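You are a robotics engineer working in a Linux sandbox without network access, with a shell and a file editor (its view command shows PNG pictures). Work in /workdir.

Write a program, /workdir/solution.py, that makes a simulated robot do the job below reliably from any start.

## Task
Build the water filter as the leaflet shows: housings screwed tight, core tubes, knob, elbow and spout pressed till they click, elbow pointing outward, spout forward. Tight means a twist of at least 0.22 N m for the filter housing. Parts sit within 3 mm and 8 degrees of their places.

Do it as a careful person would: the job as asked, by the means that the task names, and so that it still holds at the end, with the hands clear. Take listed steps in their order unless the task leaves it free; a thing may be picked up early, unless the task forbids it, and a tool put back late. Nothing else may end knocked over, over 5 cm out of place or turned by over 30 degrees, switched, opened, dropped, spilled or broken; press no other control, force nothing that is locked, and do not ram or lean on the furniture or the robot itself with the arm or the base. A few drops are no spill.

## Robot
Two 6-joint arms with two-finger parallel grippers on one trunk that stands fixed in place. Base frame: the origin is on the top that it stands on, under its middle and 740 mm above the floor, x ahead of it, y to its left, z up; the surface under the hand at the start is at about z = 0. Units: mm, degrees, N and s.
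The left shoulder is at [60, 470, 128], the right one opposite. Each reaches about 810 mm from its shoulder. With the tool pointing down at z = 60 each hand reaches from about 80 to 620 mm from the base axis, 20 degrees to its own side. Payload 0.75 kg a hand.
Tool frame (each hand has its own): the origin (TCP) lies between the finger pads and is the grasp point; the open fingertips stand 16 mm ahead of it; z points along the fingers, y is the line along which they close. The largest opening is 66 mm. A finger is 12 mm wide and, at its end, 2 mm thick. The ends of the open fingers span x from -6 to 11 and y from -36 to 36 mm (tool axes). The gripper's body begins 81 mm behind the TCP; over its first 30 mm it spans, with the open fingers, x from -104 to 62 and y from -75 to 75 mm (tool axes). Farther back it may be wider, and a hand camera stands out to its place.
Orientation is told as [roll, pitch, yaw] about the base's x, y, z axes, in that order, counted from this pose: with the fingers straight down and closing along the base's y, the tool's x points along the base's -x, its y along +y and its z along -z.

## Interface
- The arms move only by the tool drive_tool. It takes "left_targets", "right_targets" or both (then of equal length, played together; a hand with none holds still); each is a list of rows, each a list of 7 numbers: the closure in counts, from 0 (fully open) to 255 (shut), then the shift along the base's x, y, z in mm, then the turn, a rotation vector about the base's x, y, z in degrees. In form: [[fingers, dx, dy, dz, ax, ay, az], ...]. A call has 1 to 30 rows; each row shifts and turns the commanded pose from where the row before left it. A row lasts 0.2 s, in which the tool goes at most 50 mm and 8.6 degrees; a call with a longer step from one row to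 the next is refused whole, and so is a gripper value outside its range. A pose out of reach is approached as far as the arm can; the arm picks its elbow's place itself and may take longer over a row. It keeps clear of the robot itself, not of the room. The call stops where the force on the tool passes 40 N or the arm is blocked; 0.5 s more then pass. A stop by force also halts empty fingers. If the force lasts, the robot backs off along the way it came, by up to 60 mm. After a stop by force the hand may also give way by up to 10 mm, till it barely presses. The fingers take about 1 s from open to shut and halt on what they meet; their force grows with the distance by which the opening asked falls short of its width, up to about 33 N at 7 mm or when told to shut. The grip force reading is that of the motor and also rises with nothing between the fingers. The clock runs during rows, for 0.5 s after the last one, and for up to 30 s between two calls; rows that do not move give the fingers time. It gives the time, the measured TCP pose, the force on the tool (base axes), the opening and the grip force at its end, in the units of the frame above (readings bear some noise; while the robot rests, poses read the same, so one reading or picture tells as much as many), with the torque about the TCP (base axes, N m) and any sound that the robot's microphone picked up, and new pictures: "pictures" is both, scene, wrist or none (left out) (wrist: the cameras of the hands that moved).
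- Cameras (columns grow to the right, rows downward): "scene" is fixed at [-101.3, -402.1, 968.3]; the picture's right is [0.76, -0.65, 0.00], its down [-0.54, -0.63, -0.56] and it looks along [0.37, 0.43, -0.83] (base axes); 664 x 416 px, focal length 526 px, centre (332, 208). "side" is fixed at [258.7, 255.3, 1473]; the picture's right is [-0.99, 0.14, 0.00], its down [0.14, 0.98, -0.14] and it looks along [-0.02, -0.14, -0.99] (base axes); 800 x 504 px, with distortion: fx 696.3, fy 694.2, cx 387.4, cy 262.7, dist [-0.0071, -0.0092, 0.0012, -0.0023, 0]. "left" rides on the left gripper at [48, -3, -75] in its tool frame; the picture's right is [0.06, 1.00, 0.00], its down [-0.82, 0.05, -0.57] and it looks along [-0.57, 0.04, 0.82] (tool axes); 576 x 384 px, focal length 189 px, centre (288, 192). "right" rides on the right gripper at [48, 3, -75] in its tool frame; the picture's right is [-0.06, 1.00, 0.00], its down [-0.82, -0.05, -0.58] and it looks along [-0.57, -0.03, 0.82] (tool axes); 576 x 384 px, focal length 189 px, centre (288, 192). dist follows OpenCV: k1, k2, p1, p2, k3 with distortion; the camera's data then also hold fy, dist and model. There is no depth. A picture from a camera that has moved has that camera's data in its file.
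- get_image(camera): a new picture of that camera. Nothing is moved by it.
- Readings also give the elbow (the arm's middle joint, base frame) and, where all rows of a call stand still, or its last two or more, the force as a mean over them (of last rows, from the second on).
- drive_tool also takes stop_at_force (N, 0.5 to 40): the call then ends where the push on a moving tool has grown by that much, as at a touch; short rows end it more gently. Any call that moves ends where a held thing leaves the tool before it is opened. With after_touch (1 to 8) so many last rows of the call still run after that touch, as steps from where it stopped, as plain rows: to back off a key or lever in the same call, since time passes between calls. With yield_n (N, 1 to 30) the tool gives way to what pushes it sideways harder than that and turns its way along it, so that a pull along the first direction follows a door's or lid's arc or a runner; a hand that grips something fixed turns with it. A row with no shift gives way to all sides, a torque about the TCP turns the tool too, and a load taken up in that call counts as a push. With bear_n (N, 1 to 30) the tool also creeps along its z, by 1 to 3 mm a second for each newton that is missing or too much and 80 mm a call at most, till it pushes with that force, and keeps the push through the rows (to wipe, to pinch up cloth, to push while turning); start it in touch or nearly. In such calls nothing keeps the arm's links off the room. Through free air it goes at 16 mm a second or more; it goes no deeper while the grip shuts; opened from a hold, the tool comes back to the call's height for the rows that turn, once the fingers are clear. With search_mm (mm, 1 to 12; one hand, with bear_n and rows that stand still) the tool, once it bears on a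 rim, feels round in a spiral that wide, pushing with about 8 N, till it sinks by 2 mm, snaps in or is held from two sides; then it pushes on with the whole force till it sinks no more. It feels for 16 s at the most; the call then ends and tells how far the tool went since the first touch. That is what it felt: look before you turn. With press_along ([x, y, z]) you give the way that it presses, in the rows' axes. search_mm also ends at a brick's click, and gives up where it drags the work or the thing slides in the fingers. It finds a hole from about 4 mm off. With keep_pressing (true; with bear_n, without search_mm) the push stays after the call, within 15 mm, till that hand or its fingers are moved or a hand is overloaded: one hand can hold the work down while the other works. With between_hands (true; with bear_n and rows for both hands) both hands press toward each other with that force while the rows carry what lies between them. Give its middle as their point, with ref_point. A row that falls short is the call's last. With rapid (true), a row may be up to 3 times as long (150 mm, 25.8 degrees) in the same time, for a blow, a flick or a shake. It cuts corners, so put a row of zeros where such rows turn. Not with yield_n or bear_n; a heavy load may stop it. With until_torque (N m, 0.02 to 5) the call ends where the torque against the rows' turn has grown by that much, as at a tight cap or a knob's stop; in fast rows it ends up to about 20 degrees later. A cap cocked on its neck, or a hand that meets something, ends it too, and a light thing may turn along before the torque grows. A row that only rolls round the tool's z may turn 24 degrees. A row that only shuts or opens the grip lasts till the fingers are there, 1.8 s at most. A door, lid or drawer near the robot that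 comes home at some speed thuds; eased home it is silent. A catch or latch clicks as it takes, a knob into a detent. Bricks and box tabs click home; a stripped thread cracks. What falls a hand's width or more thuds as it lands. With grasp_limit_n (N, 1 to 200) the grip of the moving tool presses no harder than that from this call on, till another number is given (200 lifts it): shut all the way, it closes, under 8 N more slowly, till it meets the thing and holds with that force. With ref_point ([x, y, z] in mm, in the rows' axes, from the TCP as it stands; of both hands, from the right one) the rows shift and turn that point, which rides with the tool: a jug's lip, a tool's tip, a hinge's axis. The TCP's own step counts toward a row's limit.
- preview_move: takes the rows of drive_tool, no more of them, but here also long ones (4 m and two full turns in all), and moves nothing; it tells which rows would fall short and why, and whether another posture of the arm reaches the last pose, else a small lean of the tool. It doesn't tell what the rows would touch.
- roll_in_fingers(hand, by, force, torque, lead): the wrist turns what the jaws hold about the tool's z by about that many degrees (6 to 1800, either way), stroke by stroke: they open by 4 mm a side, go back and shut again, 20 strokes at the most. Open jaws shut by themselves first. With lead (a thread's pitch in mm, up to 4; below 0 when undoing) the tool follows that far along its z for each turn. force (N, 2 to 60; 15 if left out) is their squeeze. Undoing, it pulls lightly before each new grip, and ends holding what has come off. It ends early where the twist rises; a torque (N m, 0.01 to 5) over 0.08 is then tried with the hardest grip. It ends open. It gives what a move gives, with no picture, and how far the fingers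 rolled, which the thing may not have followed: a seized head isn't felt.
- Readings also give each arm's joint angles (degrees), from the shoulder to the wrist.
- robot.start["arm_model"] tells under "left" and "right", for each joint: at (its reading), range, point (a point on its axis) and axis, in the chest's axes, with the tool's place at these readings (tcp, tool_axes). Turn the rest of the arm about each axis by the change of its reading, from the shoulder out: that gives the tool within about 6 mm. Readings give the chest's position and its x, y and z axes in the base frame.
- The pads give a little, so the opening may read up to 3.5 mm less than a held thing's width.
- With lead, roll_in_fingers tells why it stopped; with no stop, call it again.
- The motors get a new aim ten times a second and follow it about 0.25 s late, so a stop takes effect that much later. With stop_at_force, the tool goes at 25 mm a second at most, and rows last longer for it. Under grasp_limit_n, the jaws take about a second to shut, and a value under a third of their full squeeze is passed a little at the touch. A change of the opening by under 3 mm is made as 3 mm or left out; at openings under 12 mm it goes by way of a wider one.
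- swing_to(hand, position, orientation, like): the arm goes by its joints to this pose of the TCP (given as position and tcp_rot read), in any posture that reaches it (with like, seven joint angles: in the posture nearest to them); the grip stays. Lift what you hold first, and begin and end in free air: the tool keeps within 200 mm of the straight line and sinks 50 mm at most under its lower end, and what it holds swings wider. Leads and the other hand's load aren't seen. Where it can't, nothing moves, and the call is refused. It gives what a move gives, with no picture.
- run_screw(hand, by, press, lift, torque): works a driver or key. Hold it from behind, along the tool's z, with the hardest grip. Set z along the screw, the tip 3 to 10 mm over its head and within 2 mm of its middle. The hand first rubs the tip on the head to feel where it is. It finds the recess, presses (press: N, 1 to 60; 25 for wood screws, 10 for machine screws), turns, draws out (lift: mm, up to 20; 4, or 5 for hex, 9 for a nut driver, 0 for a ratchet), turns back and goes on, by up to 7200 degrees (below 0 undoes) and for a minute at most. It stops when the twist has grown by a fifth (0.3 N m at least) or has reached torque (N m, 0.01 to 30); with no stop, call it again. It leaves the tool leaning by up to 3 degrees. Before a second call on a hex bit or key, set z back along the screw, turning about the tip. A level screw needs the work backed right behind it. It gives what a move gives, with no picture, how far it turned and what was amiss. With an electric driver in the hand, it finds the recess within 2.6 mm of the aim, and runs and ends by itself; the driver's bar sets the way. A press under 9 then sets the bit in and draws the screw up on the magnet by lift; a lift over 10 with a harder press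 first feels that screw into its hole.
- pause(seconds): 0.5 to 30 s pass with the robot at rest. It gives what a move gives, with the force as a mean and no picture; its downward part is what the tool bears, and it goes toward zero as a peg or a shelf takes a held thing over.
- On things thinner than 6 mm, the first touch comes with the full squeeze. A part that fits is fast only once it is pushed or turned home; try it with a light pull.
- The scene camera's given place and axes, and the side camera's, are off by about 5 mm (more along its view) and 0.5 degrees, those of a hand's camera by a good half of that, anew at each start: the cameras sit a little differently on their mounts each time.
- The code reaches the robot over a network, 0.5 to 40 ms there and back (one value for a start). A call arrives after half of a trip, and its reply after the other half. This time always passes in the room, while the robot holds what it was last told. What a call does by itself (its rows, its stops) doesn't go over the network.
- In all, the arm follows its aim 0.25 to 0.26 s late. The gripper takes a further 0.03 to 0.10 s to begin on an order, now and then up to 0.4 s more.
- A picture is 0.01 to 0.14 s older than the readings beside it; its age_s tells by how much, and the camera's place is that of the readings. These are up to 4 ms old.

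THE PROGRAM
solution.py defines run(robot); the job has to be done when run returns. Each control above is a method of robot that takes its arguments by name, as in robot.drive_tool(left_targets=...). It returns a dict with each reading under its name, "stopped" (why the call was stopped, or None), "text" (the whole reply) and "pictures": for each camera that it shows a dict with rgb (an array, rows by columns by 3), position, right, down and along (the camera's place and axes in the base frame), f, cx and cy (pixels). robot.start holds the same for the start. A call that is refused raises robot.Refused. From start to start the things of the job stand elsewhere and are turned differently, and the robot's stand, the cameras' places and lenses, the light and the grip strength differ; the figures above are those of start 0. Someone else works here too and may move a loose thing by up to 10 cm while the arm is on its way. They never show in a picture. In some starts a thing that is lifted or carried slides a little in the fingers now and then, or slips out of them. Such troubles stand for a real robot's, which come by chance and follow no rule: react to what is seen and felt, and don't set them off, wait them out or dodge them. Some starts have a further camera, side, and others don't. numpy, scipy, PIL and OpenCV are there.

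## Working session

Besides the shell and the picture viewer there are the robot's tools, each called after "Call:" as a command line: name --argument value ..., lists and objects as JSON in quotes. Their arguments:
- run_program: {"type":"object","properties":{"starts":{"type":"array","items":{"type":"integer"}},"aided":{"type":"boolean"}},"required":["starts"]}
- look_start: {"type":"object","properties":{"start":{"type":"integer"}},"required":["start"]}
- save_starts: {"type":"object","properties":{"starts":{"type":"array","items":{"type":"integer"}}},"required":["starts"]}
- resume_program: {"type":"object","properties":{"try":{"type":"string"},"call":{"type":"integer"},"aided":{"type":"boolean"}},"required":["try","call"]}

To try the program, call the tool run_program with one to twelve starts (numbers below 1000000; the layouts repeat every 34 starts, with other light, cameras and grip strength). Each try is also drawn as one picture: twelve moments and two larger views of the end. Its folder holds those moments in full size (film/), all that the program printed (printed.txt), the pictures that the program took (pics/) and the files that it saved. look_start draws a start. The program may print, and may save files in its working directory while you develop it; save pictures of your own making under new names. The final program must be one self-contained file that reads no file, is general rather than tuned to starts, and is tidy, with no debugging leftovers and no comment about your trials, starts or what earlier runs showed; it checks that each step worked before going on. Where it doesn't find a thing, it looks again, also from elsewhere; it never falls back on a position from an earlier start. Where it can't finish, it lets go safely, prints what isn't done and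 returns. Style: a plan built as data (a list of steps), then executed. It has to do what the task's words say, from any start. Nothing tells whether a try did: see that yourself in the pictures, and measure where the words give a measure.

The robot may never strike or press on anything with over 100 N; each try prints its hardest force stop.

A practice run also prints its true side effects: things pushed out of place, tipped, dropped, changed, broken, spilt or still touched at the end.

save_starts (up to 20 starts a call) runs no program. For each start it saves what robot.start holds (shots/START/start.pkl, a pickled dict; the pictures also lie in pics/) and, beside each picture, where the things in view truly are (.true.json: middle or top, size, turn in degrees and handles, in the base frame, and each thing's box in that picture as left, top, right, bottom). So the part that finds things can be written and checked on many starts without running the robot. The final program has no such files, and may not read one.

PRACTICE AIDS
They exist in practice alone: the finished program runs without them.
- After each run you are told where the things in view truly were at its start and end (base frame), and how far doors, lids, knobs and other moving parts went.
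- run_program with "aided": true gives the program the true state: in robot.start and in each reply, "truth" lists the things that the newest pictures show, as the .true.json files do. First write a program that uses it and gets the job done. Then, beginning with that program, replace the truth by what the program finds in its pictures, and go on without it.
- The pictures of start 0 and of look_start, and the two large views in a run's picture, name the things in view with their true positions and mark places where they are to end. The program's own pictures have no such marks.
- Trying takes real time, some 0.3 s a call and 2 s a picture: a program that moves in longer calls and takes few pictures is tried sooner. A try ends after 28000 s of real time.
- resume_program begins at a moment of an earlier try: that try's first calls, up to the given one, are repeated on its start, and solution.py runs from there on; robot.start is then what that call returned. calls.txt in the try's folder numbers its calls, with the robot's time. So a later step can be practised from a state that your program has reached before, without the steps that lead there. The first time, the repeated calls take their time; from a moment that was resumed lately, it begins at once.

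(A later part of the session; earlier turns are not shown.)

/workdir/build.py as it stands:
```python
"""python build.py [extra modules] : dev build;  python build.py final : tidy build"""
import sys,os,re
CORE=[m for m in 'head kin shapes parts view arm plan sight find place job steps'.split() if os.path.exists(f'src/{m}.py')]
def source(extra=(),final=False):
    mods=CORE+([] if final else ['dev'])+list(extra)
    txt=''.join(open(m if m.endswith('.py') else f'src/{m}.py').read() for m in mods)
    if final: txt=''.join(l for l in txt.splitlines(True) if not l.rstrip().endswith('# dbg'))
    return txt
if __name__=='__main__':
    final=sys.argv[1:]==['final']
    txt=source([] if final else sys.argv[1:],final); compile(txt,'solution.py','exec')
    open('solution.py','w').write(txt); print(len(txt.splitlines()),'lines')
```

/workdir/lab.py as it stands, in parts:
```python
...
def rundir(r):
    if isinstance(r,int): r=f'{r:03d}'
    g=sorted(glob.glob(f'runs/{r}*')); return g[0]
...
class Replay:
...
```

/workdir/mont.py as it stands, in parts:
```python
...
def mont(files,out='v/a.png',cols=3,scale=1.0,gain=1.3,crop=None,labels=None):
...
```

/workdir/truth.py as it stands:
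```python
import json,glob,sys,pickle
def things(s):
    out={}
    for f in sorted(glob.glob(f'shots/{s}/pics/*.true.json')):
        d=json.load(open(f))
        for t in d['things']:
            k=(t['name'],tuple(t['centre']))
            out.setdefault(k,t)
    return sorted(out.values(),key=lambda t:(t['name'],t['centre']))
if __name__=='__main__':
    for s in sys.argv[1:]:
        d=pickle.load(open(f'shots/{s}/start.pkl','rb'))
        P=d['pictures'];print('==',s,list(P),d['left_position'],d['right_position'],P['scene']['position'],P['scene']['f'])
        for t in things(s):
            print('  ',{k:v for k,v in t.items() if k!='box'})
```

```bash
cd /workdir; grep -v -e sighting -e calibrated -e discover -e mount runs/011_start0/trace.txt | cut -c1-230 | head -150
```

```text
[4] base 0.73 [310.  15.   0.] -90.00
[28] rack 0.77 [300.82 332.87   0.99] -79.14 leaflet [532.82   8.3    0.96]
[28] choose sediment seal ring left 3.88 0 (np.int64(7), np.int64(2)) [292.96 374.47  17.09]
[30] confirm ring 0.62 [-0.45 -0.01 -0.17  0.03 -0.01  0.06]
[31] confirm ring 0.63 [ 0.33  0.09 -0.16  0.07  0.04  0.16]
[31] settle 0 [ 2.55  0.62  1.04 -0.09 -0.2   0.24]
[32] settle 1 [ 0.17 -0.18 -0.43 -0.09  0.08 -0.17]
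[33] gripped 32.80 1.60 [-1.04  0.1  -1.01 -0.01  0.29 -0.17]
[34] held ring 32.80 22 178 [-0.37  0.02  0.21  0.01  0.16 -0.  ]
[34] turn 0 0.41
[35] held ring 32.80 37 173 [-0.43  0.67  0.03 -0.05  1.27  0.  ]
[35] base 375 482 [ 0.16  0.14 -0.07  0.16  0.08  0.06]
[36] settle 0 [-0.57 -0.34 -1.35 -0.13 -0.11 -0.31]
[37] settle 1 [-0.04  0.24 -1.14  0.06 -0.22 -0.4 ]
[38] enter [ 0.57 -1.17 41.48 -0.4  -0.    0.04] 38.90
[39] down [ 0.68 -1.22 41.42 -0.6  -0.25 -0.25]
[40] push 4 [ 0.17 -0.46 41.5  -0.11 -0.07  0.34] [-0.4, 4.0, 8.5] 32.80 []
[41] push 8 [ 0.17 -0.46 41.4  -0.11 -0.07  0.34] [5.8, -7.1, 21.1] 32.80 []
[42] held ring 32.80 41 142 [-0.9   0.07 -0.06 -0.07 -0.2   0.  ]
[45] base 606 727 [ 0.01  0.07  0.3   0.14 -0.05 -0.01]
[45] placed sediment seal ring 0.88 [ 0.18  1.28 27.67 -0.61  1.86 -0.09]
[45] choose carbon seal ring left 3.89 0 (np.int64(7), np.int64(2)) [385.49 392.57  18.18]
[46] confirm ring 0.61 [ 0.66 -0.2  -0.24  0.01  0.04  0.01]
[47] confirm ring 0.59 [-0.05 -0.23 -0.83  0.02  0.11  0.06]
[47] settle 0 [-0.37 -1.26  0.95  0.1   0.12  0.05]
[48] settle 1 [-0.57 -0.79 -0.62  0.02  0.33  0.04]
[49] gripped 27.20 7.30 [-0.37  0.03 -1.92  0.25  0.39  0.15]
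[50] held ring 27.20 16 169 [-0.64 -0.04  0.09  0.02 -0.54 -0.  ]
[50] turn 0 0.27
[51] held ring 27.20 25 154 [-0.69 -0.01  0.26  0.04  1.34 -0.  ]
[51] base 501 594 [-0.43 -0.5  -0.2   0.18  0.09 -0.06]
[52] settle 0 [-0.08  0.1   0.22 -0.38 -0.1  -0.09]
[53] enter [ 0.35 -1.17 42.7  -0.23 -0.07  0.11] 38.90
[54] push 4 [ 0.15 -0.77 42.5  -0.23 -0.07  0.12] [3.5, -6.0, 12.5] 27.20 []
[55] push 8 [-0.88  0.79 35.2   0.35  0.32 -0.18] [-2.2, 4.6, 11.2] 27.20 []
[56] held ring 27.20 13 89 [-2.   -0.06  0.35 -0.02  4.03  0.  ]
[59] base 338 810 [ 0.26  1.8  -0.47  1.5   0.31  0.4 ]
[59] placed carbon seal ring 0.00 [ 0.63  0.62 28.94  0.55  0.67 -0.23]
[59] choose sediment core tube left 0.00 0 (np.int64(0), np.int64(3)) [310.35 289.21   9.08]
[60] confirm tube 0.11 [-14.52   7.66  -0.     0.02  -0.01   0.05]
[60] choose carbon core tube left 0.00 0 (np.int64(0), np.int64(3)) [310.35 289.21   9.08]
[61] confirm tube 0.17 [-13.66   9.55   0.    -0.01   0.01  -0.04]
[61] choose sediment cartridge right 1.95 30 (np.int64(5), np.int64(5)) [ 267.56 -252.07   -0.12]
[63] confirm white cartridge 0.77 [-0.88 -0.64  0.85  1.   -0.26  0.13]
[64] confirm white cartridge 0.63 [-0.08  0.65 -0.8   0.91 -0.15  1.07]
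[64] settle 0 [-4.44 -0.17 -0.41  1.18  0.02  1.68]
[65] settle 1 [ 0.1   0.17  1.79  0.7  -0.31  1.  ]
[66] settle 2 [ 0.12  0.29  1.02  0.6  -0.02  0.45]
[67] gripped 35.60 33.20 [-0.95 -0.25 -0.26  0.32  0.41  0.36]
[68] held white cartridge 35.60 159 257 [-0.73 -0.   -0.56  0.3  -0.49 -0.08]
[68] turn 5 0.82
[69] held white cartridge 35.60 152 263 [ 0.2   0.07 -0.03 -0.17 -0.01  0.05]
[69] base 142 168 [ 1.32  5.1   0.21 -0.08 -0.17 -0.27]
[70] settle 0 [-2.01 -0.84 -5.88 -0.5   0.48  0.  ]
[71] settle 1 [ 2.31  0.6   3.9   0.42 -0.7  -0.08]
[72] settle 2 [-1.7   1.25 -4.17  0.05  0.04  0.18]
[73] settle 3 [ 0.98  0.42  0.24  0.26 -0.81 -0.23]
[74] settle 4 [ 0.32  0.92 -0.35  0.25 -0.48 -0.8 ]
[75] settle 5 [-1.3   0.29  2.17  0.33 -0.74 -0.69]
[76] enter [  0.02  -2.21 124.67  -0.92   0.26  -0.07] 131.00
[77] down [ 2.04 -2.18 46.14  0.07 -0.03  0.03]
[78] push 4 [ 0.01 -4.34 45.35 -0.6   0.39 -0.1 ] [-6.0, -16.7, 4.3] 35.60 []
[79] push 8 [-0.1  -4.3  45.16 -0.38  0.36 -0.24] [-1.5, -5.4, 17.3] 35.60 []
[80] held white cartridge 35.60 154 262 [ 0.11 -0.04 -0.24  0.04 -2.03 -0.01]
[83] base 152 168 [-1.04 -0.31  0.22 -0.09 -0.33 -0.21]
[83] placed sediment cartridge 0.68 [ 3.53  1.98 46.03  0.38  1.67  0.41]
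[83] choose sediment top disc left 0.31 0 (np.int64(0), np.int64(19)) [147.26  -1.8    0.65]
[85] confirm disc 0.77 [-0.45  0.42 -0.09  0.02 -0.04  0.01]
[86] confirm disc 0.75 [ 0.11 -0.11 -0.25 -0.08 -0.12  0.01]
[86] settle 0 [-0.    0.4  -0.4  -0.09 -0.17  0.07]
[87] gripped 20.60 33.30 [ 0.21  0.11  0.37 -0.28 -0.23  0.08]
[88] held disc 20.60 95 138 [-0.18  0.01  0.4  -0.06 -0.38 -0.  ]
[88] turn 7 0.18
[89] held disc 20.60 75 137 [-0.05  0.02  0.21 -0.05 -0.26 -0.  ]
[89] base 267 289 [ 0.36  0.49  0.53  0.17 -0.25  0.13]
[90] settle 0 [-1.11 -1.2   0.15  0.13 -0.05 -0.01]
[91] settle 1 [ 0.77 -0.69  2.2   0.33 -0.53 -0.01]
[92] settle 2 [-0.13  0.91 -1.14  0.66 -0.3  -0.  ]
[93] settle 3 [-0.05 -1.6   1.23  0.1  -0.19 -0.01]
[94] settle 4 [ 0.94 -0.37  1.42  0.41 -0.47 -0.01]
[95] settle 5 [ 0.5   0.09  0.35  0.58 -0.36 -0.01]
[96] enter [ -0.12  -0.12 131.     0.13   0.22   0.03] 131.00
[97] down [  0.17  -0.39 114.78   0.05   0.15  -0.01]
[98] push 4 [  0.44  -0.69 113.96   0.02   0.01   0.  ] [5.8, -8.3, 17.9] 20.60 []
[99] push 8 [  0.29  -0.29 113.84  -0.    -0.13   0.11] [7.5, -9.5, 25.1] 20.60 []
[100] held disc 20.60 81 139 [ 0.11 -0.01 -0.3   0.12 -0.63  0.  ]
[103] base 262 309 [ 0.34 -0.04  0.4   0.2  -0.28 -0.01]
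[103] placed sediment top disc 0.74 [  0.23   0.53 114.42   0.32  -0.43  -0.01]
[103] choose knob right 2.62 -30 (np.int64(6), np.int64(1)) [ 192.28 -237.55    0.76]
[105] confirm knob 0.78 [-0.82  0.12 -0.43  0.   -0.    0.  ]
[106] confirm knob 0.72 [ 0.09  0.12 -0.15 -0.   -0.   -0.  ]
[106] settle 0 [ 0.36  1.1  -1.35 -0.34 -0.14 -0.21]
[107] settle 1 [-0.12 -0.14 -0.07 -0.18  0.22  0.23]
[108] gripped 25.00 32.70 [-0.02 -0.44  0.43 -0.21  0.32  0.22]
[109] held knob 25.00 38 38 [-0.65 -0.08  0.99 -0.01 -0.57 -0.  ]
[109] turn 20 1.50
[111] held knob 24.80 40 40 [-0.26 -0.02  0.18 -0.01 -0.24 -0.  ]
[111] base 239 267 [-1.18  1.19 -0.03  0.51  0.18  0.11]
[112] settle 0 [-3.55  1.28  2.71  0.28 -0.22  0.16]
[113] settle 1 [-1.75  2.17  2.26  0.74 -1.05 -0.54]
[114] settle 2 [-1.27  0.23  0.95  0.07 -0.13  0.3 ]
[115] settle 3 [-2.67  2.13  2.6   0.44 -0.5  -0.18]
[116] settle 4 [-2.54  0.62  2.7   0.02 -1.05 -0.57]
[117] settle 5 [-0.83  1.55  1.45  0.49 -0.3  -0.18]
[118] enter [ 0.25 -0.18 33.69  0.2  -0.01 -0.08] 33.50
[119] down [ 0.13 -0.45 33.09  0.19 -0.14  0.28]
[120] push 5 [-0.16 -0.35 31.08  0.12  0.46 -0.14] [2.5, 13.8, 9.4] 24.80 []
[121] push 10 [-0.29 -0.23 30.68  0.18  0.52 -0.19] [-0.9, -4.3, 13.1] 24.80 []
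[122] push 18 [-2.24 -2.16 26.09 -0.29  1.3  -0.31] [4.2, 9.7, 22.6] 25.20 ['heard: snap']
[123] interrupted right stopped in row 3 (right hand): the force on the tool passed its limit at 40 N (the readings are from after the stop); the commanded pose is now the measured one t: 264.5
left_position: [293.1, 502.4, 288.9]
left_tcp_rot: [1.3, -2.0, 2.7]
left_contact_force: [0.2, -0.1, 0.2]
left_wrist_torque: [0.06, 0.0, 0.01]
left_width: 31.6
left_gripper_force: 0.0
left_joint angles: [-7.0, -23.6, 0.0, 101.7, -1.1, 99.8, -4.5]
left_elbow: [-5.0, 462.1, 427.0]
right_position: [264.5, 148.1, 45.6]
right_tcp_rot: [-3.6, 28.0, -139.1]
right_contact_force: [-1.1, -6.6, -3.2]
right_wrist_torque: [0.03, 0.08, 0.01]
right_width: 25.0
right_gripper_force: 32.7
right_joint angles: [75.5, 50.6, 0.0, 49.2, -15.1, 55.5, -140.5]
right_elbow: [127.8, -209.0, 272.1]
right joints allow a turn about the tool's z of: [310.0, -30.0]
chest position: [0.1, -0.0, 128.0]
chest axes: [[1.0, 0.0, 0.0], [0.0, 1.0, 0.0], [0.0, 0.0, 1.0]]
stops so far: 1, the hardest at 40 N
stopped in row 3 (right hand): the force on the tool passed its limit at 40 N (the readings are from after the stop); the commanded pose is now the measured one
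[123] push 26 [-2.23 -2.7  25.67 -0.43  1.32 -0.26] [-1.1, -6.6, -3.2] 25.00 ['stops so far: 1, the hardest at 40 N', 'stopped in row 3 (right hand): the force on the tool passed its limit at 40 N (the readings are from after the 
[124] held knob 25.00 37 43 [ 4.76  0.03 -1.78  0.02  1.24  0.01]
[127] base 163 192 [-0.21 -0.35  0.02  0.37  0.06  0.  ]
[127] placed knob 0.78 [ 0.07  0.14 29.18  0.02  0.04 -0.  ]
[127] choose elbow left 0.10 0 (np.int64(0), np.int64(13)) [564.87 378.08   1.25]
[130] confirm elbow 0.73 [-1.23 -0.25  1.21 -0.21 -0.08  1.87]
[131] confirm elbow 0.67 [-0.33  1.04  1.03 -0.21 -0.23 -0.47]
[131] settle 0 [-1.8   1.73 -0.15 -0.29  0.02 -0.35]
[132] settle 1 [ 1.84 -0.79  0.15 -0.58 -1.   -0.43]
[133] settle 2 [-0.66 -0.43 -1.31 -0.56 -0.55 -0.04]
[134] gripped 33.40 32.80 [-2.08  0.35 -1.37 -0.32 -0.11 -0.15]
[135] held elbow 33.40 69 180 [-0.45 -0.05 -0.2  -0.14 -2.37 -1.11]
[135] turn 0 0.16
[136] held elbow 33.40 86 185 [-0.09 -0.03 -0.4   0.19  1.29  0.14]
[136] base 153 179 [ 1.36 -0.67  0.17 -0.26 -0.3   0.06]
[137] settle 0 [-1.12  0.24  1.28 -0.23 -0.12  0.04]
[138] settle 1 [ 0.61  0.79  0.77  0.09 -0.44 -0.16]
[139] settle 2 [-0.58 -0.65  0.87 -0.03 -0.38 -0.16]
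[140] settle 3 [-0.99 -0.81  0.59  0.06 -0.35 -0.16]
```

```bash
cd /workdir; cat > sh.py <<'E'
"""python sh.py run call,call,... [cols] [scale] [crop]"""
exec(open('lab.py').read())
R=Replay(rundir(sys.argv[1]));calls=[int(c) for c in sys.argv[2].split(',')]
F=[(i,f) for c in calls for (i,cam),f in R.files.items() if i==c]
crop=eval(sys.argv[5]) if len(sys.argv)>5 else None
ims=[cv2.imread(f) for i,f in F];ims=[np.clip(im*(150/np.percentile(im,70)),0,255).astype('uint8') for im in ims]
mont(ims,labels=[str(i) for i,f in F],cols=int(sys.argv[3]) if len(sys.argv)>3 else 4,scale=float(sys.argv[4]) if len(sys.argv)>4 else 1,gain=1,crop=crop)
E
python sh.py 011_start0 30,31,34,35,39,42,45,50,51,56,59,60 4 1 '(100,0,476,260)'
```

```text
(no output)
```

View /workdir/v/a.png

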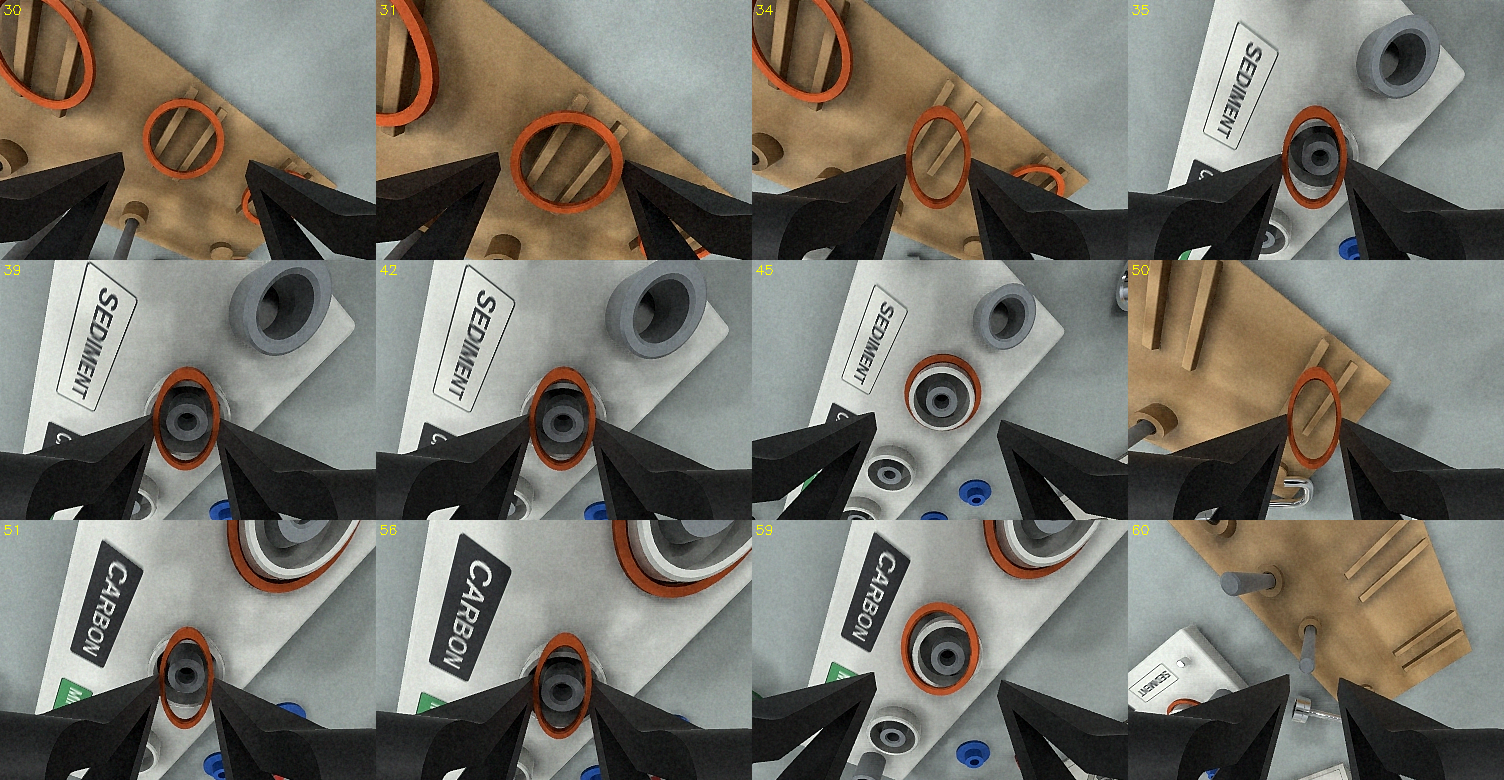

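```bash
cd /workdir; wc -l src/*.py; cat src/head.py src/kin.py src/shapes.py src/parts.py
```

```text
  192 src/arm.py
   35 src/dev.py
   39 src/dev0.py
   51 src/dv.py
  159 src/find.py
    8 src/head.py
  140 src/job.py
  130 src/kin.py
  121 src/parts.py
  179 src/place.py
  154 src/plan.py
  163 src/shapes.py
   93 src/sight.py
   18 src/steps.py
  185 src/view.py
 1667 total
"""Builds the water filter with two arms, guided by the hand cameras."""
import copy
import itertools
from dataclasses import dataclass, field

import cv2
import numpy as np
from scipy.spatial.transform import Rotation

# ---------------------------------------------------------------- geometry (mm and degrees)

HANDS = ("left", "right")
EX, EY, EZ = np.eye(3)
TOOL_DOWN = np.diag([-1.0, 1.0, -1.0])


def unit(v):
    v = np.asarray(v, float)
    return v / max(np.linalg.norm(v), 1e-12)


def rot(vector):
    """Rotation matrix of a rotation vector in radians."""
    x, y, z = vector
    angle = np.sqrt(x * x + y * y + z * z)
    if angle < 1e-12:
        return np.eye(3)
    k = np.array([[0, -z, y], [z, 0, -x], [-y, x, 0]]) / angle
    return np.eye(3) + np.sin(angle) * k + (1 - np.cos(angle)) * (k @ k)


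def turn(axis, degrees):
    return rot(unit(axis) * np.radians(degrees))


def rotvec(matrix):
    return Rotation.from_matrix(matrix).as_rotvec()


def pose(R=np.eye(3), p=(0, 0, 0)):
    T = np.eye(4)
    T[:3, :3], T[:3, 3] = R, p
    return T


def at(x, y, z=0.0):
    return pose(p=(x, y, z))


def spun(degrees):
    return pose(turn(EZ, degrees))


def inv(T):
    return pose(T[:3, :3].T, -T[:3, :3].T @ T[:3, 3])


def apply(T, points):
    return np.asarray(points, float) @ T[:3, :3].T + T[:3, 3]


def wrap(degrees):
    return (degrees + 180.0) % 360.0 - 180.0


def angle(a, b):
    return np.degrees(np.arccos(np.clip(unit(a) @ unit(b), -1, 1)))


def heading(v):
    return np.degrees(np.arctan2(v[1], v[0]))


def nudged(T, x, about=(0, 0, 0)):
    """T shifted by x[:3] and turned by x[3:] (base axes) about one of its own points."""
    R, point = rot(np.radians(x[3:])), apply(T, about)
    return pose(R @ T[:3, :3], R @ (T[:3, 3] - point) + point + x[:3])


def difference(A, B, about=(0, 0, 0)):
    """The nudge that takes B to A."""
    return np.r_[apply(A, about) - apply(B, about), np.degrees(rotvec(A[:3, :3] @ B[:3, :3].T))]


def hand_pose(p, azimuth=0.0, tilt=0.0, spin=0.0):
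    """A tool pose: fingers down, then leant by tilt so that they point toward the azimuth."""
    return pose(turn(EZ, azimuth) @ turn(EY, -tilt) @ TOOL_DOWN @ turn(EZ, spin), p)


class Kinematics:
    """Closed-form model of one arm. Joint angles are in degrees, with the right arm's signs."""

    def __init__(self, start, hand):
        model = start["arm_model"][hand]
        points = np.array(model["point"], float)
        self.sign = np.array([1, 1, 1, 1, 1, 1.0]) if hand == "right" else np.array([-1, 1, 1, -1, 1, -1.0])
        self.shoulder = points[1] + np.round(start["chest position"])
        self.upper = np.linalg.norm(points[3] - points[1])
        self.fore = np.linalg.norm(points[5] - points[3])
        self.hand = np.linalg.norm(np.array(model["tcp"]) - points[5])
        up, angles = points[3] - points[1], model["at"]
        self.crank = np.degrees(np.arctan2(up @ turn(EZ, angles[0] * self.sign[0]) @ EX, up[2])) - angles[1]
        self.limits = np.sort(np.delete(np.array(model["range"], float), 2, 0) * self.sign[:, None], axis=1)

    def chain(self, q):
        """Tool pose, and a point on each joint's axis with that axis."""
        yaw = turn(EZ, q[0])
        elbow = self.shoulder + yaw @ turn(EY, q[1] + self.crank) @ EZ * self.upper
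        fore = yaw @ turn(EY, q[1] + q[2]) @ turn(EZ, q[3])
        wrist = elbow + fore[:, 2] * self.fore
        R = fore @ turn(EY, q[4]) @ turn(EZ, q[5])
        points = np.array([self.shoulder, self.shoulder, elbow, wrist, wrist, wrist])
        axes = np.array([EZ, yaw[:, 1], yaw[:, 1], fore[:, 2], fore[:, 1], R[:, 2]])
        return pose(R, wrist + R[:, 2] * self.hand), points, axes

    def forward(self, q):
        return self.chain(q)[0]

    def jacobian(self, q):
        """Tool motion (mm and radians) for each radian of each joint."""
        T, points, axes = self.chain(q)
        return np.vstack([np.cross(axes, T[:3, 3] - points).T, axes.T])

    def inverse(self, T):
        """Elbow-up joint angles for one or many tool poses; beyond the arm's length, those of a straight arm."""
        R = T[..., :3, :3]
        d = T[..., :3, 3] - R[..., 2] * self.hand - self.shoulder
        c = np.clip((np.sum(d * d, -1) - self.upper ** 2 - self.fore ** 2) / (2 * self.upper * self.fore), -1, 1)
        bend, yaw = np.arccos(c), np.arctan2(d[..., 1], d[..., 0])
        lean = np.arctan2(np.hypot(d[..., 0], d[..., 1]), d[..., 2])
        lean = lean - np.arctan2(self.fore * np.sin(bend), self.upper + self.fore * c)
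        pitch = lean + bend
        z = np.stack([np.sin(pitch) * np.cos(yaw), np.sin(pitch) * np.sin(yaw), np.cos(pitch)], -1)
        y = np.stack([-np.sin(yaw), np.cos(yaw), 0 * yaw], -1)
        W = np.stack([np.cross(y, z), y, z], -2) @ R
        q = np.stack([yaw, lean, bend, np.arctan2(W[..., 1, 2], W[..., 0, 2]), np.arccos(np.clip(W[..., 2, 2], -1, 1)),
                      np.arctan2(W[..., 2, 1], -W[..., 2, 0])], -1)
        return np.degrees(q) + self.crank * np.array([0, -1, 1, 0, 0, 0])


# ---------------------------------------------------------------- solids and bodies

class Tube:
    """A cylinder along its frame's z, hollow if bore > 0. Colours are relative to the table's."""

    def __init__(self, radius, z0, z1, colour, bore=0.0, frame=np.eye(4), inside=None, side=None, edges=True):
        self.radius, self.z0, self.z1, self.bore, self.frame, self.edges = radius, z0, z1, bore, frame, edges
        self.colour = np.array(colour, float)
        self.side = self.colour if side is None else np.array(side, float)
        self.inside = 0.3 * self.colour if inside is None else np.array(inside, float)
        self.centre = apply(frame, (0, 0, (z0 + z1) / 2))
        self.reach = np.hypot(radius, (z1 - z0) / 2)
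        self.back = inv(frame)

    def cast(self, o, d):
        """Distance, colour and normal where each ray first meets the solid."""
        n = len(d)
        best, colour, normal = np.full(n, np.inf), np.zeros((n, 3)), np.zeros((n, 3))
        a = d[:, 0] ** 2 + d[:, 1] ** 2 + 1e-12
        b = o[0] * d[:, 0] + o[1] * d[:, 1]
        for r, way, tint in ((self.radius, -1, self.side), (self.bore, 1, self.inside)):
            if r > 0:
                root = b * b - a * (o[0] ** 2 + o[1] ** 2 - r * r)
                t = (-b + way * np.sqrt(np.maximum(root, 0))) / a
                z = o[2] + t * d[:, 2]
                hit = (root > 0) & (t > 0) & (z >= self.z0) & (z <= self.z1) & (t < best)
                best[hit], colour[hit] = t[hit], tint
                normal[hit, :2] = -way * (o[:2] + t[hit, None] * d[hit, :2]) / r
        if not self.z0 <= o[2] <= self.z1:
            z, up = (self.z1, 1) if o[2] > self.z1 else (self.z0, -1)
            t = (z - o[2]) / np.where(np.abs(d[:, 2]) < 1e-9, 1e-9, d[:, 2])
            r = np.hypot(o[0] + t * d[:, 0], o[1] + t * d[:, 1])
            hit = (t > 0) & (r <= self.radius) & (r >= self.bore) & (t < best)
            best[hit], colour[hit], normal[hit] = t[hit], self.colour, (0, 0, up)
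        return best, colour, normal

    def outline(self, eye, step):
        """Points on the solid's possible edges as seen from eye, with the edges' directions."""
        points, ways = [], []
        for r in (self.radius, self.bore):
            if r > 0:
                a = np.linspace(0, 2 * np.pi, int(np.clip(2 * np.pi * r / step, 10, 90)), endpoint=False)
                for z in (self.z0, self.z1):
                    points.append(np.c_[r * np.cos(a), r * np.sin(a), np.full(len(a), z)])
                    ways.append(np.c_[-np.sin(a), np.cos(a), 0 * a])
        far, count = np.hypot(eye[0], eye[1]), int(np.clip((self.z1 - self.z0) / step, 0, 50))
        if far > self.radius and count:
            z = self.z0 + (np.arange(count) + 0.5) / count * (self.z1 - self.z0)
            for way in (-1, 1):
                a = np.arctan2(eye[1], eye[0]) + way * np.arccos(self.radius / far)
                points.append(np.c_[np.full(count, self.radius * np.cos(a)), np.full(count, self.radius * np.sin(a)), z])
                ways.append(np.tile(EZ, (count, 1)))
        return np.vstack(points), np.vstack(ways)

    def gap(self, p):
        """Distance of points from the solid, taken as filled; below zero inside."""
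        out = np.c_[np.hypot(p[:, 0], p[:, 1]) - self.radius, np.maximum(self.z0 - p[:, 2], p[:, 2] - self.z1)]
        return np.linalg.norm(np.maximum(out, 0), axis=1) + np.minimum(out.max(1), 0)


class Box:
    """A block between two corners of its frame."""

    def __init__(self, low, high, colour, frame=np.eye(4), edges=True):
        self.low, self.high, self.colour = np.array(low, float), np.array(high, float), np.array(colour, float)
        self.frame, self.back, self.edges = frame, inv(frame), edges
        self.centre = apply(frame, (self.low + self.high) / 2)
        self.reach = np.linalg.norm(self.high - self.low) / 2

    def cast(self, o, d):
        d = np.where(np.abs(d) < 1e-9, 1e-9, d)
        a, b = (self.low - o) / d, (self.high - o) / d
        near = np.minimum(a, b)
        t, face = near.max(1), near.argmax(1)
        t = np.where((t > 0) & (t <= np.maximum(a, b).min(1)), t, np.inf)
        return t, np.tile(self.colour, (len(d), 1)), -np.eye(3)[face] * np.sign(d)

    def outline(self, eye, step):
        points, ways = [], []
        for axis in range(3):
            count = int(min((self.high[axis] - self.low[axis]) / step, 60))
            for first in (self.low, self.high):
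                for second in (self.low, self.high):
                    p = np.tile(first, (count, 1))
                    p[:, axis - 1] = second[axis - 1]
                    p[:, axis] = np.linspace(self.low[axis], self.high[axis], 2 * count + 1)[1::2]
                    points.append(p)
                    ways.append(np.tile(np.eye(3)[axis], (count, 1)))
        return np.vstack(points), np.vstack(ways)

    def gap(self, p):
        out = np.maximum(self.low - p, p - self.high)
        return np.linalg.norm(np.maximum(out, 0), axis=1) + np.minimum(out.max(1), 0)


def rod(a, b, radius, colour):
    """A solid cylinder from a to b."""
    z = unit(np.subtract(b, a))
    x = unit(np.cross(EY if abs(z[1]) < 0.9 else EX, z))
    return Tube(radius, 0, np.linalg.norm(np.subtract(b, a)), colour, frame=pose(np.c_[x, np.cross(z, x), z], a))


class Body:
    """A rigid thing made of solids, with its pose T in the robot's base frame."""

    def __init__(self, name, solids, T=None):
        self.name, self.solids, self.T = name, solids, T
        self.centre = np.mean([s.centre for s in solids], axis=0)
        self.reach = max(np.linalg.norm(s.centre - self.centre) + s.reach for s in solids)

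    def moved(self, T):
        other = copy.copy(self)
        other.T = T
        return other

    def outline(self, eye, step):
        """Edge points and directions in the body's frame, and the solid that each belongs to."""
        eye = apply(inv(self.T), eye)
        points, ways, owner = [], [], []
        for index, solid in enumerate(self.solids):
            if solid.edges:
                near = apply(solid.back, eye)
                p, w = solid.outline(near, step * max(np.linalg.norm(eye - solid.centre), 40))
                points.append(apply(solid.frame, p))
                ways.append(w @ solid.frame[:3, :3].T)
                owner.append(np.full(len(p), index))
        return np.vstack(points), np.vstack(ways), np.concatenate(owner)

    def gap(self, points, within=1e4):
        """Distance of points from the body; it is exact only where it is less than within."""
        local, least = apply(inv(self.T), points), np.full(len(points), 1e4)
        for solid in self.solids:
            away = local - solid.centre
            near = np.flatnonzero(np.einsum("ij,ij->i", away, away) < (solid.reach + within) ** 2)
            if len(near):
                least[near] = np.minimum(least[near], solid.gap(apply(solid.back, local[near])))
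        return least


def cast(bodies, eye, rays):
    """Distance, shaded colour and index of the body that each ray meets first; -1 is the table."""
    depth = np.where(rays[:, 2] < -1e-3, eye[2] / np.maximum(-rays[:, 2], 1e-3), 1e5)
    colour, who = np.ones((len(rays), 3)), np.full(len(rays), -1)

    def grazing(centre, reach, among):
        to = centre - eye
        along = rays[among] @ to
        return among[(to @ to - along ** 2 < reach ** 2) & (along > -reach)]

    for index, body in enumerate(bodies):
        near = grazing(apply(body.T, body.centre), body.reach, np.arange(len(rays)))
        for solid in body.solids if len(near) else ():
            some = grazing(apply(body.T, solid.centre), solid.reach, near)
            if len(some):
                F = body.T @ solid.frame
                t, tint, normal = solid.cast((eye - F[:3, 3]) @ F[:3, :3], rays[some] @ F[:3, :3])
                hit = np.isfinite(t) & ((t < depth[some]) | (who[some] < 0))
                some = some[hit]
                depth[some], who[some] = t[hit], index
                colour[some] = tint[hit] * (0.64 + 0.36 * np.clip(normal[hit] @ F[2, :3], -0.4, 1))[:, None]
    return depth, colour, who


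# ---------------------------------------------------------------- the filter's parts

WHITE, GREY, BLACK, CHROME = (1.44, 1.4, 1.36), (0.84, 0.84, 0.87), (0.3, 0.3, 0.32), (0.7, 0.7, 0.72)
BLUE, GREEN, RED, YELLOW = (0.32, 0.55, 1.05), (0.45, 0.9, 0.57), (1.15, 0.39, 0.36), (1.3, 1.02, 0.34)
ORANGE, WOOD, GLASS = (1.28, 0.58, 0.32), (1.05, 0.8, 0.55), (0.7, 0.81, 0.88)

BASE_TOP, BOSS_TOP, PORT_TOP, PIN_TOP, TUBE_TOP = 29.0, 44.9, 58.0, 39.5, 137.0
BOSSES = {"sediment": (-85.0, 18.3), "carbon": (0.0, 18.3), "mineral": (85.0, 18.3)}
INLET, OUTLET, PIN = (-142.8, 18.3), (142.8, 18.3), (-142.6, -37.7)
RACK_TOP, RACK_PEG = 8.0, (45.0, 105.0)
RACK_RINGS = [(-42.4, y, 16.0) for y in (-95.0, 0.0, 95.0)]
RACK_TUBES = [(45.0, y, RACK_TOP) for y in (-110.0, -55.0, 0.0)]


def is_shiny(solid):
    return np.array_equal(solid.colour, CHROME)


def base_solids():
    solids = [Box((-163.6, -61.4, 3), (163.6, 61.4, BASE_TOP), WHITE)]
    for x, y in BOSSES.values():
        solids += [Tube(23.25, BASE_TOP, BOSS_TOP, WHITE, 19.45, at(x, y), inside=(0.5,) * 3, side=(1.8, 1.75, 1.7)),
                   Tube(11.1, BASE_TOP, BOSS_TOP, GREY, 5.3, at(x, y), side=(0.45,) * 3),
                   Tube(19.45, BASE_TOP, BASE_TOP + 0.2, BLACK, 0, at(x, y), edges=False)]
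    for x, y in (INLET, OUTLET):
        solids += [Tube(13.3, BASE_TOP, PORT_TOP, GREY, 8.4, at(x, y)),
                   Tube(8.4, BASE_TOP, BASE_TOP + 0.2, BLACK, 0, at(x, y), edges=False)]
    for x, colour in ((0.0, BLACK), (85.0, GREEN)):
        solids.append(Box((x - 31.8, -49.6, BASE_TOP), (x + 31.8, -27.8, BASE_TOP + 0.1), colour))
    return solids + [Tube(3, BASE_TOP, PIN_TOP, GREY, 0, at(*PIN), edges=False)]


def rack_solids():
    solids = [Box((-80.3, -139.8, 0), (80.3, 139.8, RACK_TOP), WOOD),
              Tube(12.7, RACK_TOP, 17, WOOD, 0, at(*RACK_PEG))]
    for x, y, z in RACK_RINGS:
        solids += [Box((x - 33, y + d - 3, RACK_TOP), (x + 33, y + d + 3, z), WOOD) for d in (-12, 12)]
    return solids + [Tube(11.8, RACK_TOP, 26, WOOD, 6.4, at(x, y)) for x, y, _ in RACK_TUBES]


def leaflet_solids():
    return [Box((0, -215, -4), (305, 215, 0), WHITE, pose(turn(EY, -58), (0, 0, 5))),
            Box((10, -215, 0), (170, 215, 4), WHITE, edges=False)]


def cartridge_solids(colour):
    return [Tube(18.3, 0, 70, colour, 5.8)] + [Tube(18.5, z, z + 3.5, GREY, 18.3) for z in (2.5, 64)]


def spout_solids():
    bends = [(0, 0, 18), (0, 0, 98), (4.5, 0, 109), (14, 0, 116), (36.5, 0, 117), (48.5, 0, 107), (50, 0, 96)]
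    return [Tube(16.9, 0, 18, CHROME)] + [rod(a, b, 4.7, CHROME) for a, b in zip(bends, bends[1:])]


def lying(length, radius):
    return pose(turn(EY, 90), (-length / 2, 0, radius))


def upturned(length):
    return pose(turn(EX, 180), (0, 0, length))


def spout_lying(side):
    return pose(turn(EY, 97) @ turn(EZ, 90 * side), (-55, 0, 18.5))


@dataclass
class Grip:
    """A pinch across a part's axis. Tilts are those of the fingers from that axis; depth is how far the tips overlap."""
    height: float
    width: float
    depth: float
    tilts: tuple
    cost: float = 0.0


@dataclass
class Kind:
    """A sort of part: its shape about its own z, how it may rest on a top, and how it is held."""
    name: str
    solids: list
    colour: tuple
    rests: list
    grips: list
    round: bool = True
    squeeze: float = 200.0
    grasps: object = field(default=None, repr=False)


UPRIGHT = np.eye(4)
STEEP, SLANT, ACROSS = (0, 10, 20, 30, 40, 50), (30, 45, 60, 75), (45, 60, 75, 90)

KINDS = {kind.name: kind for kind in [
    Kind("ring", [Tube(29, 0, 5, ORANGE, 23.8)], ORANGE, [UPRIGHT],
         [Grip(2.5, 58, 5, STEEP[:4]), Grip(3.5, 58, 2, STEEP[:2], 3)], squeeze=5),
    Kind("tube", [Tube(4.9, 0, 108, GREY)], GREY, [lying(108, 5)],
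         [Grip(95, 10, 14, STEEP), Grip(90, 10, 3, ACROSS, 3)]),
    *[Kind(name + " cartridge", cartridge_solids(colour), colour, [UPRIGHT, lying(70, 18.5)],
           [Grip(57, 37, 13, STEEP), Grip(50, 37, 10, ACROSS, 3)])
      for name, colour in (("white", WHITE), ("black", BLACK), ("green", GREEN))],
    Kind("disc", [Tube(21, 0, 3.6, BLUE, 5.4), Tube(11, 3.6, 16, BLUE, 5.4)], BLUE, [UPRIGHT],
         [Grip(11, 22, 5, STEEP), Grip(12, 22, 4, STEEP, 0.5)]),
    Kind("housing", [Tube(28.2, 0, 16, WHITE, 24), Tube(26.1, 16, 108, GLASS), Tube(28.2, 108, 116, WHITE)], GLASS,
         [lying(116, 28.5), UPRIGHT], [Grip(111, 57, 14, STEEP[:4]), Grip(72, 52.4, 12, SLANT + (90,), 1)]),
    *[Kind(name, [Tube(7.8, 0, 17.5, colour)], colour, [UPRIGHT, lying(18, 8)],
           [Grip(13, 16, 5, STEEP), Grip(14, 16, 3.5, STEEP, 0.5), Grip(13, 16, 3, ACROSS, 3)])
      for name, colour in (("strainer", YELLOW), ("valve", RED))],
    Kind("knob", [Tube(13.1, 0, 15.5, BLACK)], BLACK, [UPRIGHT], [Grip(10, 26, 6, STEEP), Grip(11, 26, 4.5, STEEP, 0.5)]),
    Kind("elbow", [Tube(17.4, 0, 12.5, WHITE), Tube(10.7, 12.5, 25.2, WHITE), rod((0, 0, 19.6), (33, 0, 19.6), 3.4, WHITE)],
         WHITE, [UPRIGHT], [Grip(8, 35, 5, STEEP), Grip(9, 35, 3.5, STEEP, 0.5)], round=False),
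    Kind("spout", spout_solids(), CHROME, [spout_lying(1), spout_lying(-1), UPRIGHT],
         [Grip(92, 9.5, 12, STEEP[:4]), Grip(60, 9.5, 6, ACROSS, 2)], round=False),
]}


class Part(Body):
    def __init__(self, kind, T=None):
        super().__init__(kind.name, kind.solids, T)
        self.kind, self.seat = kind, None
```

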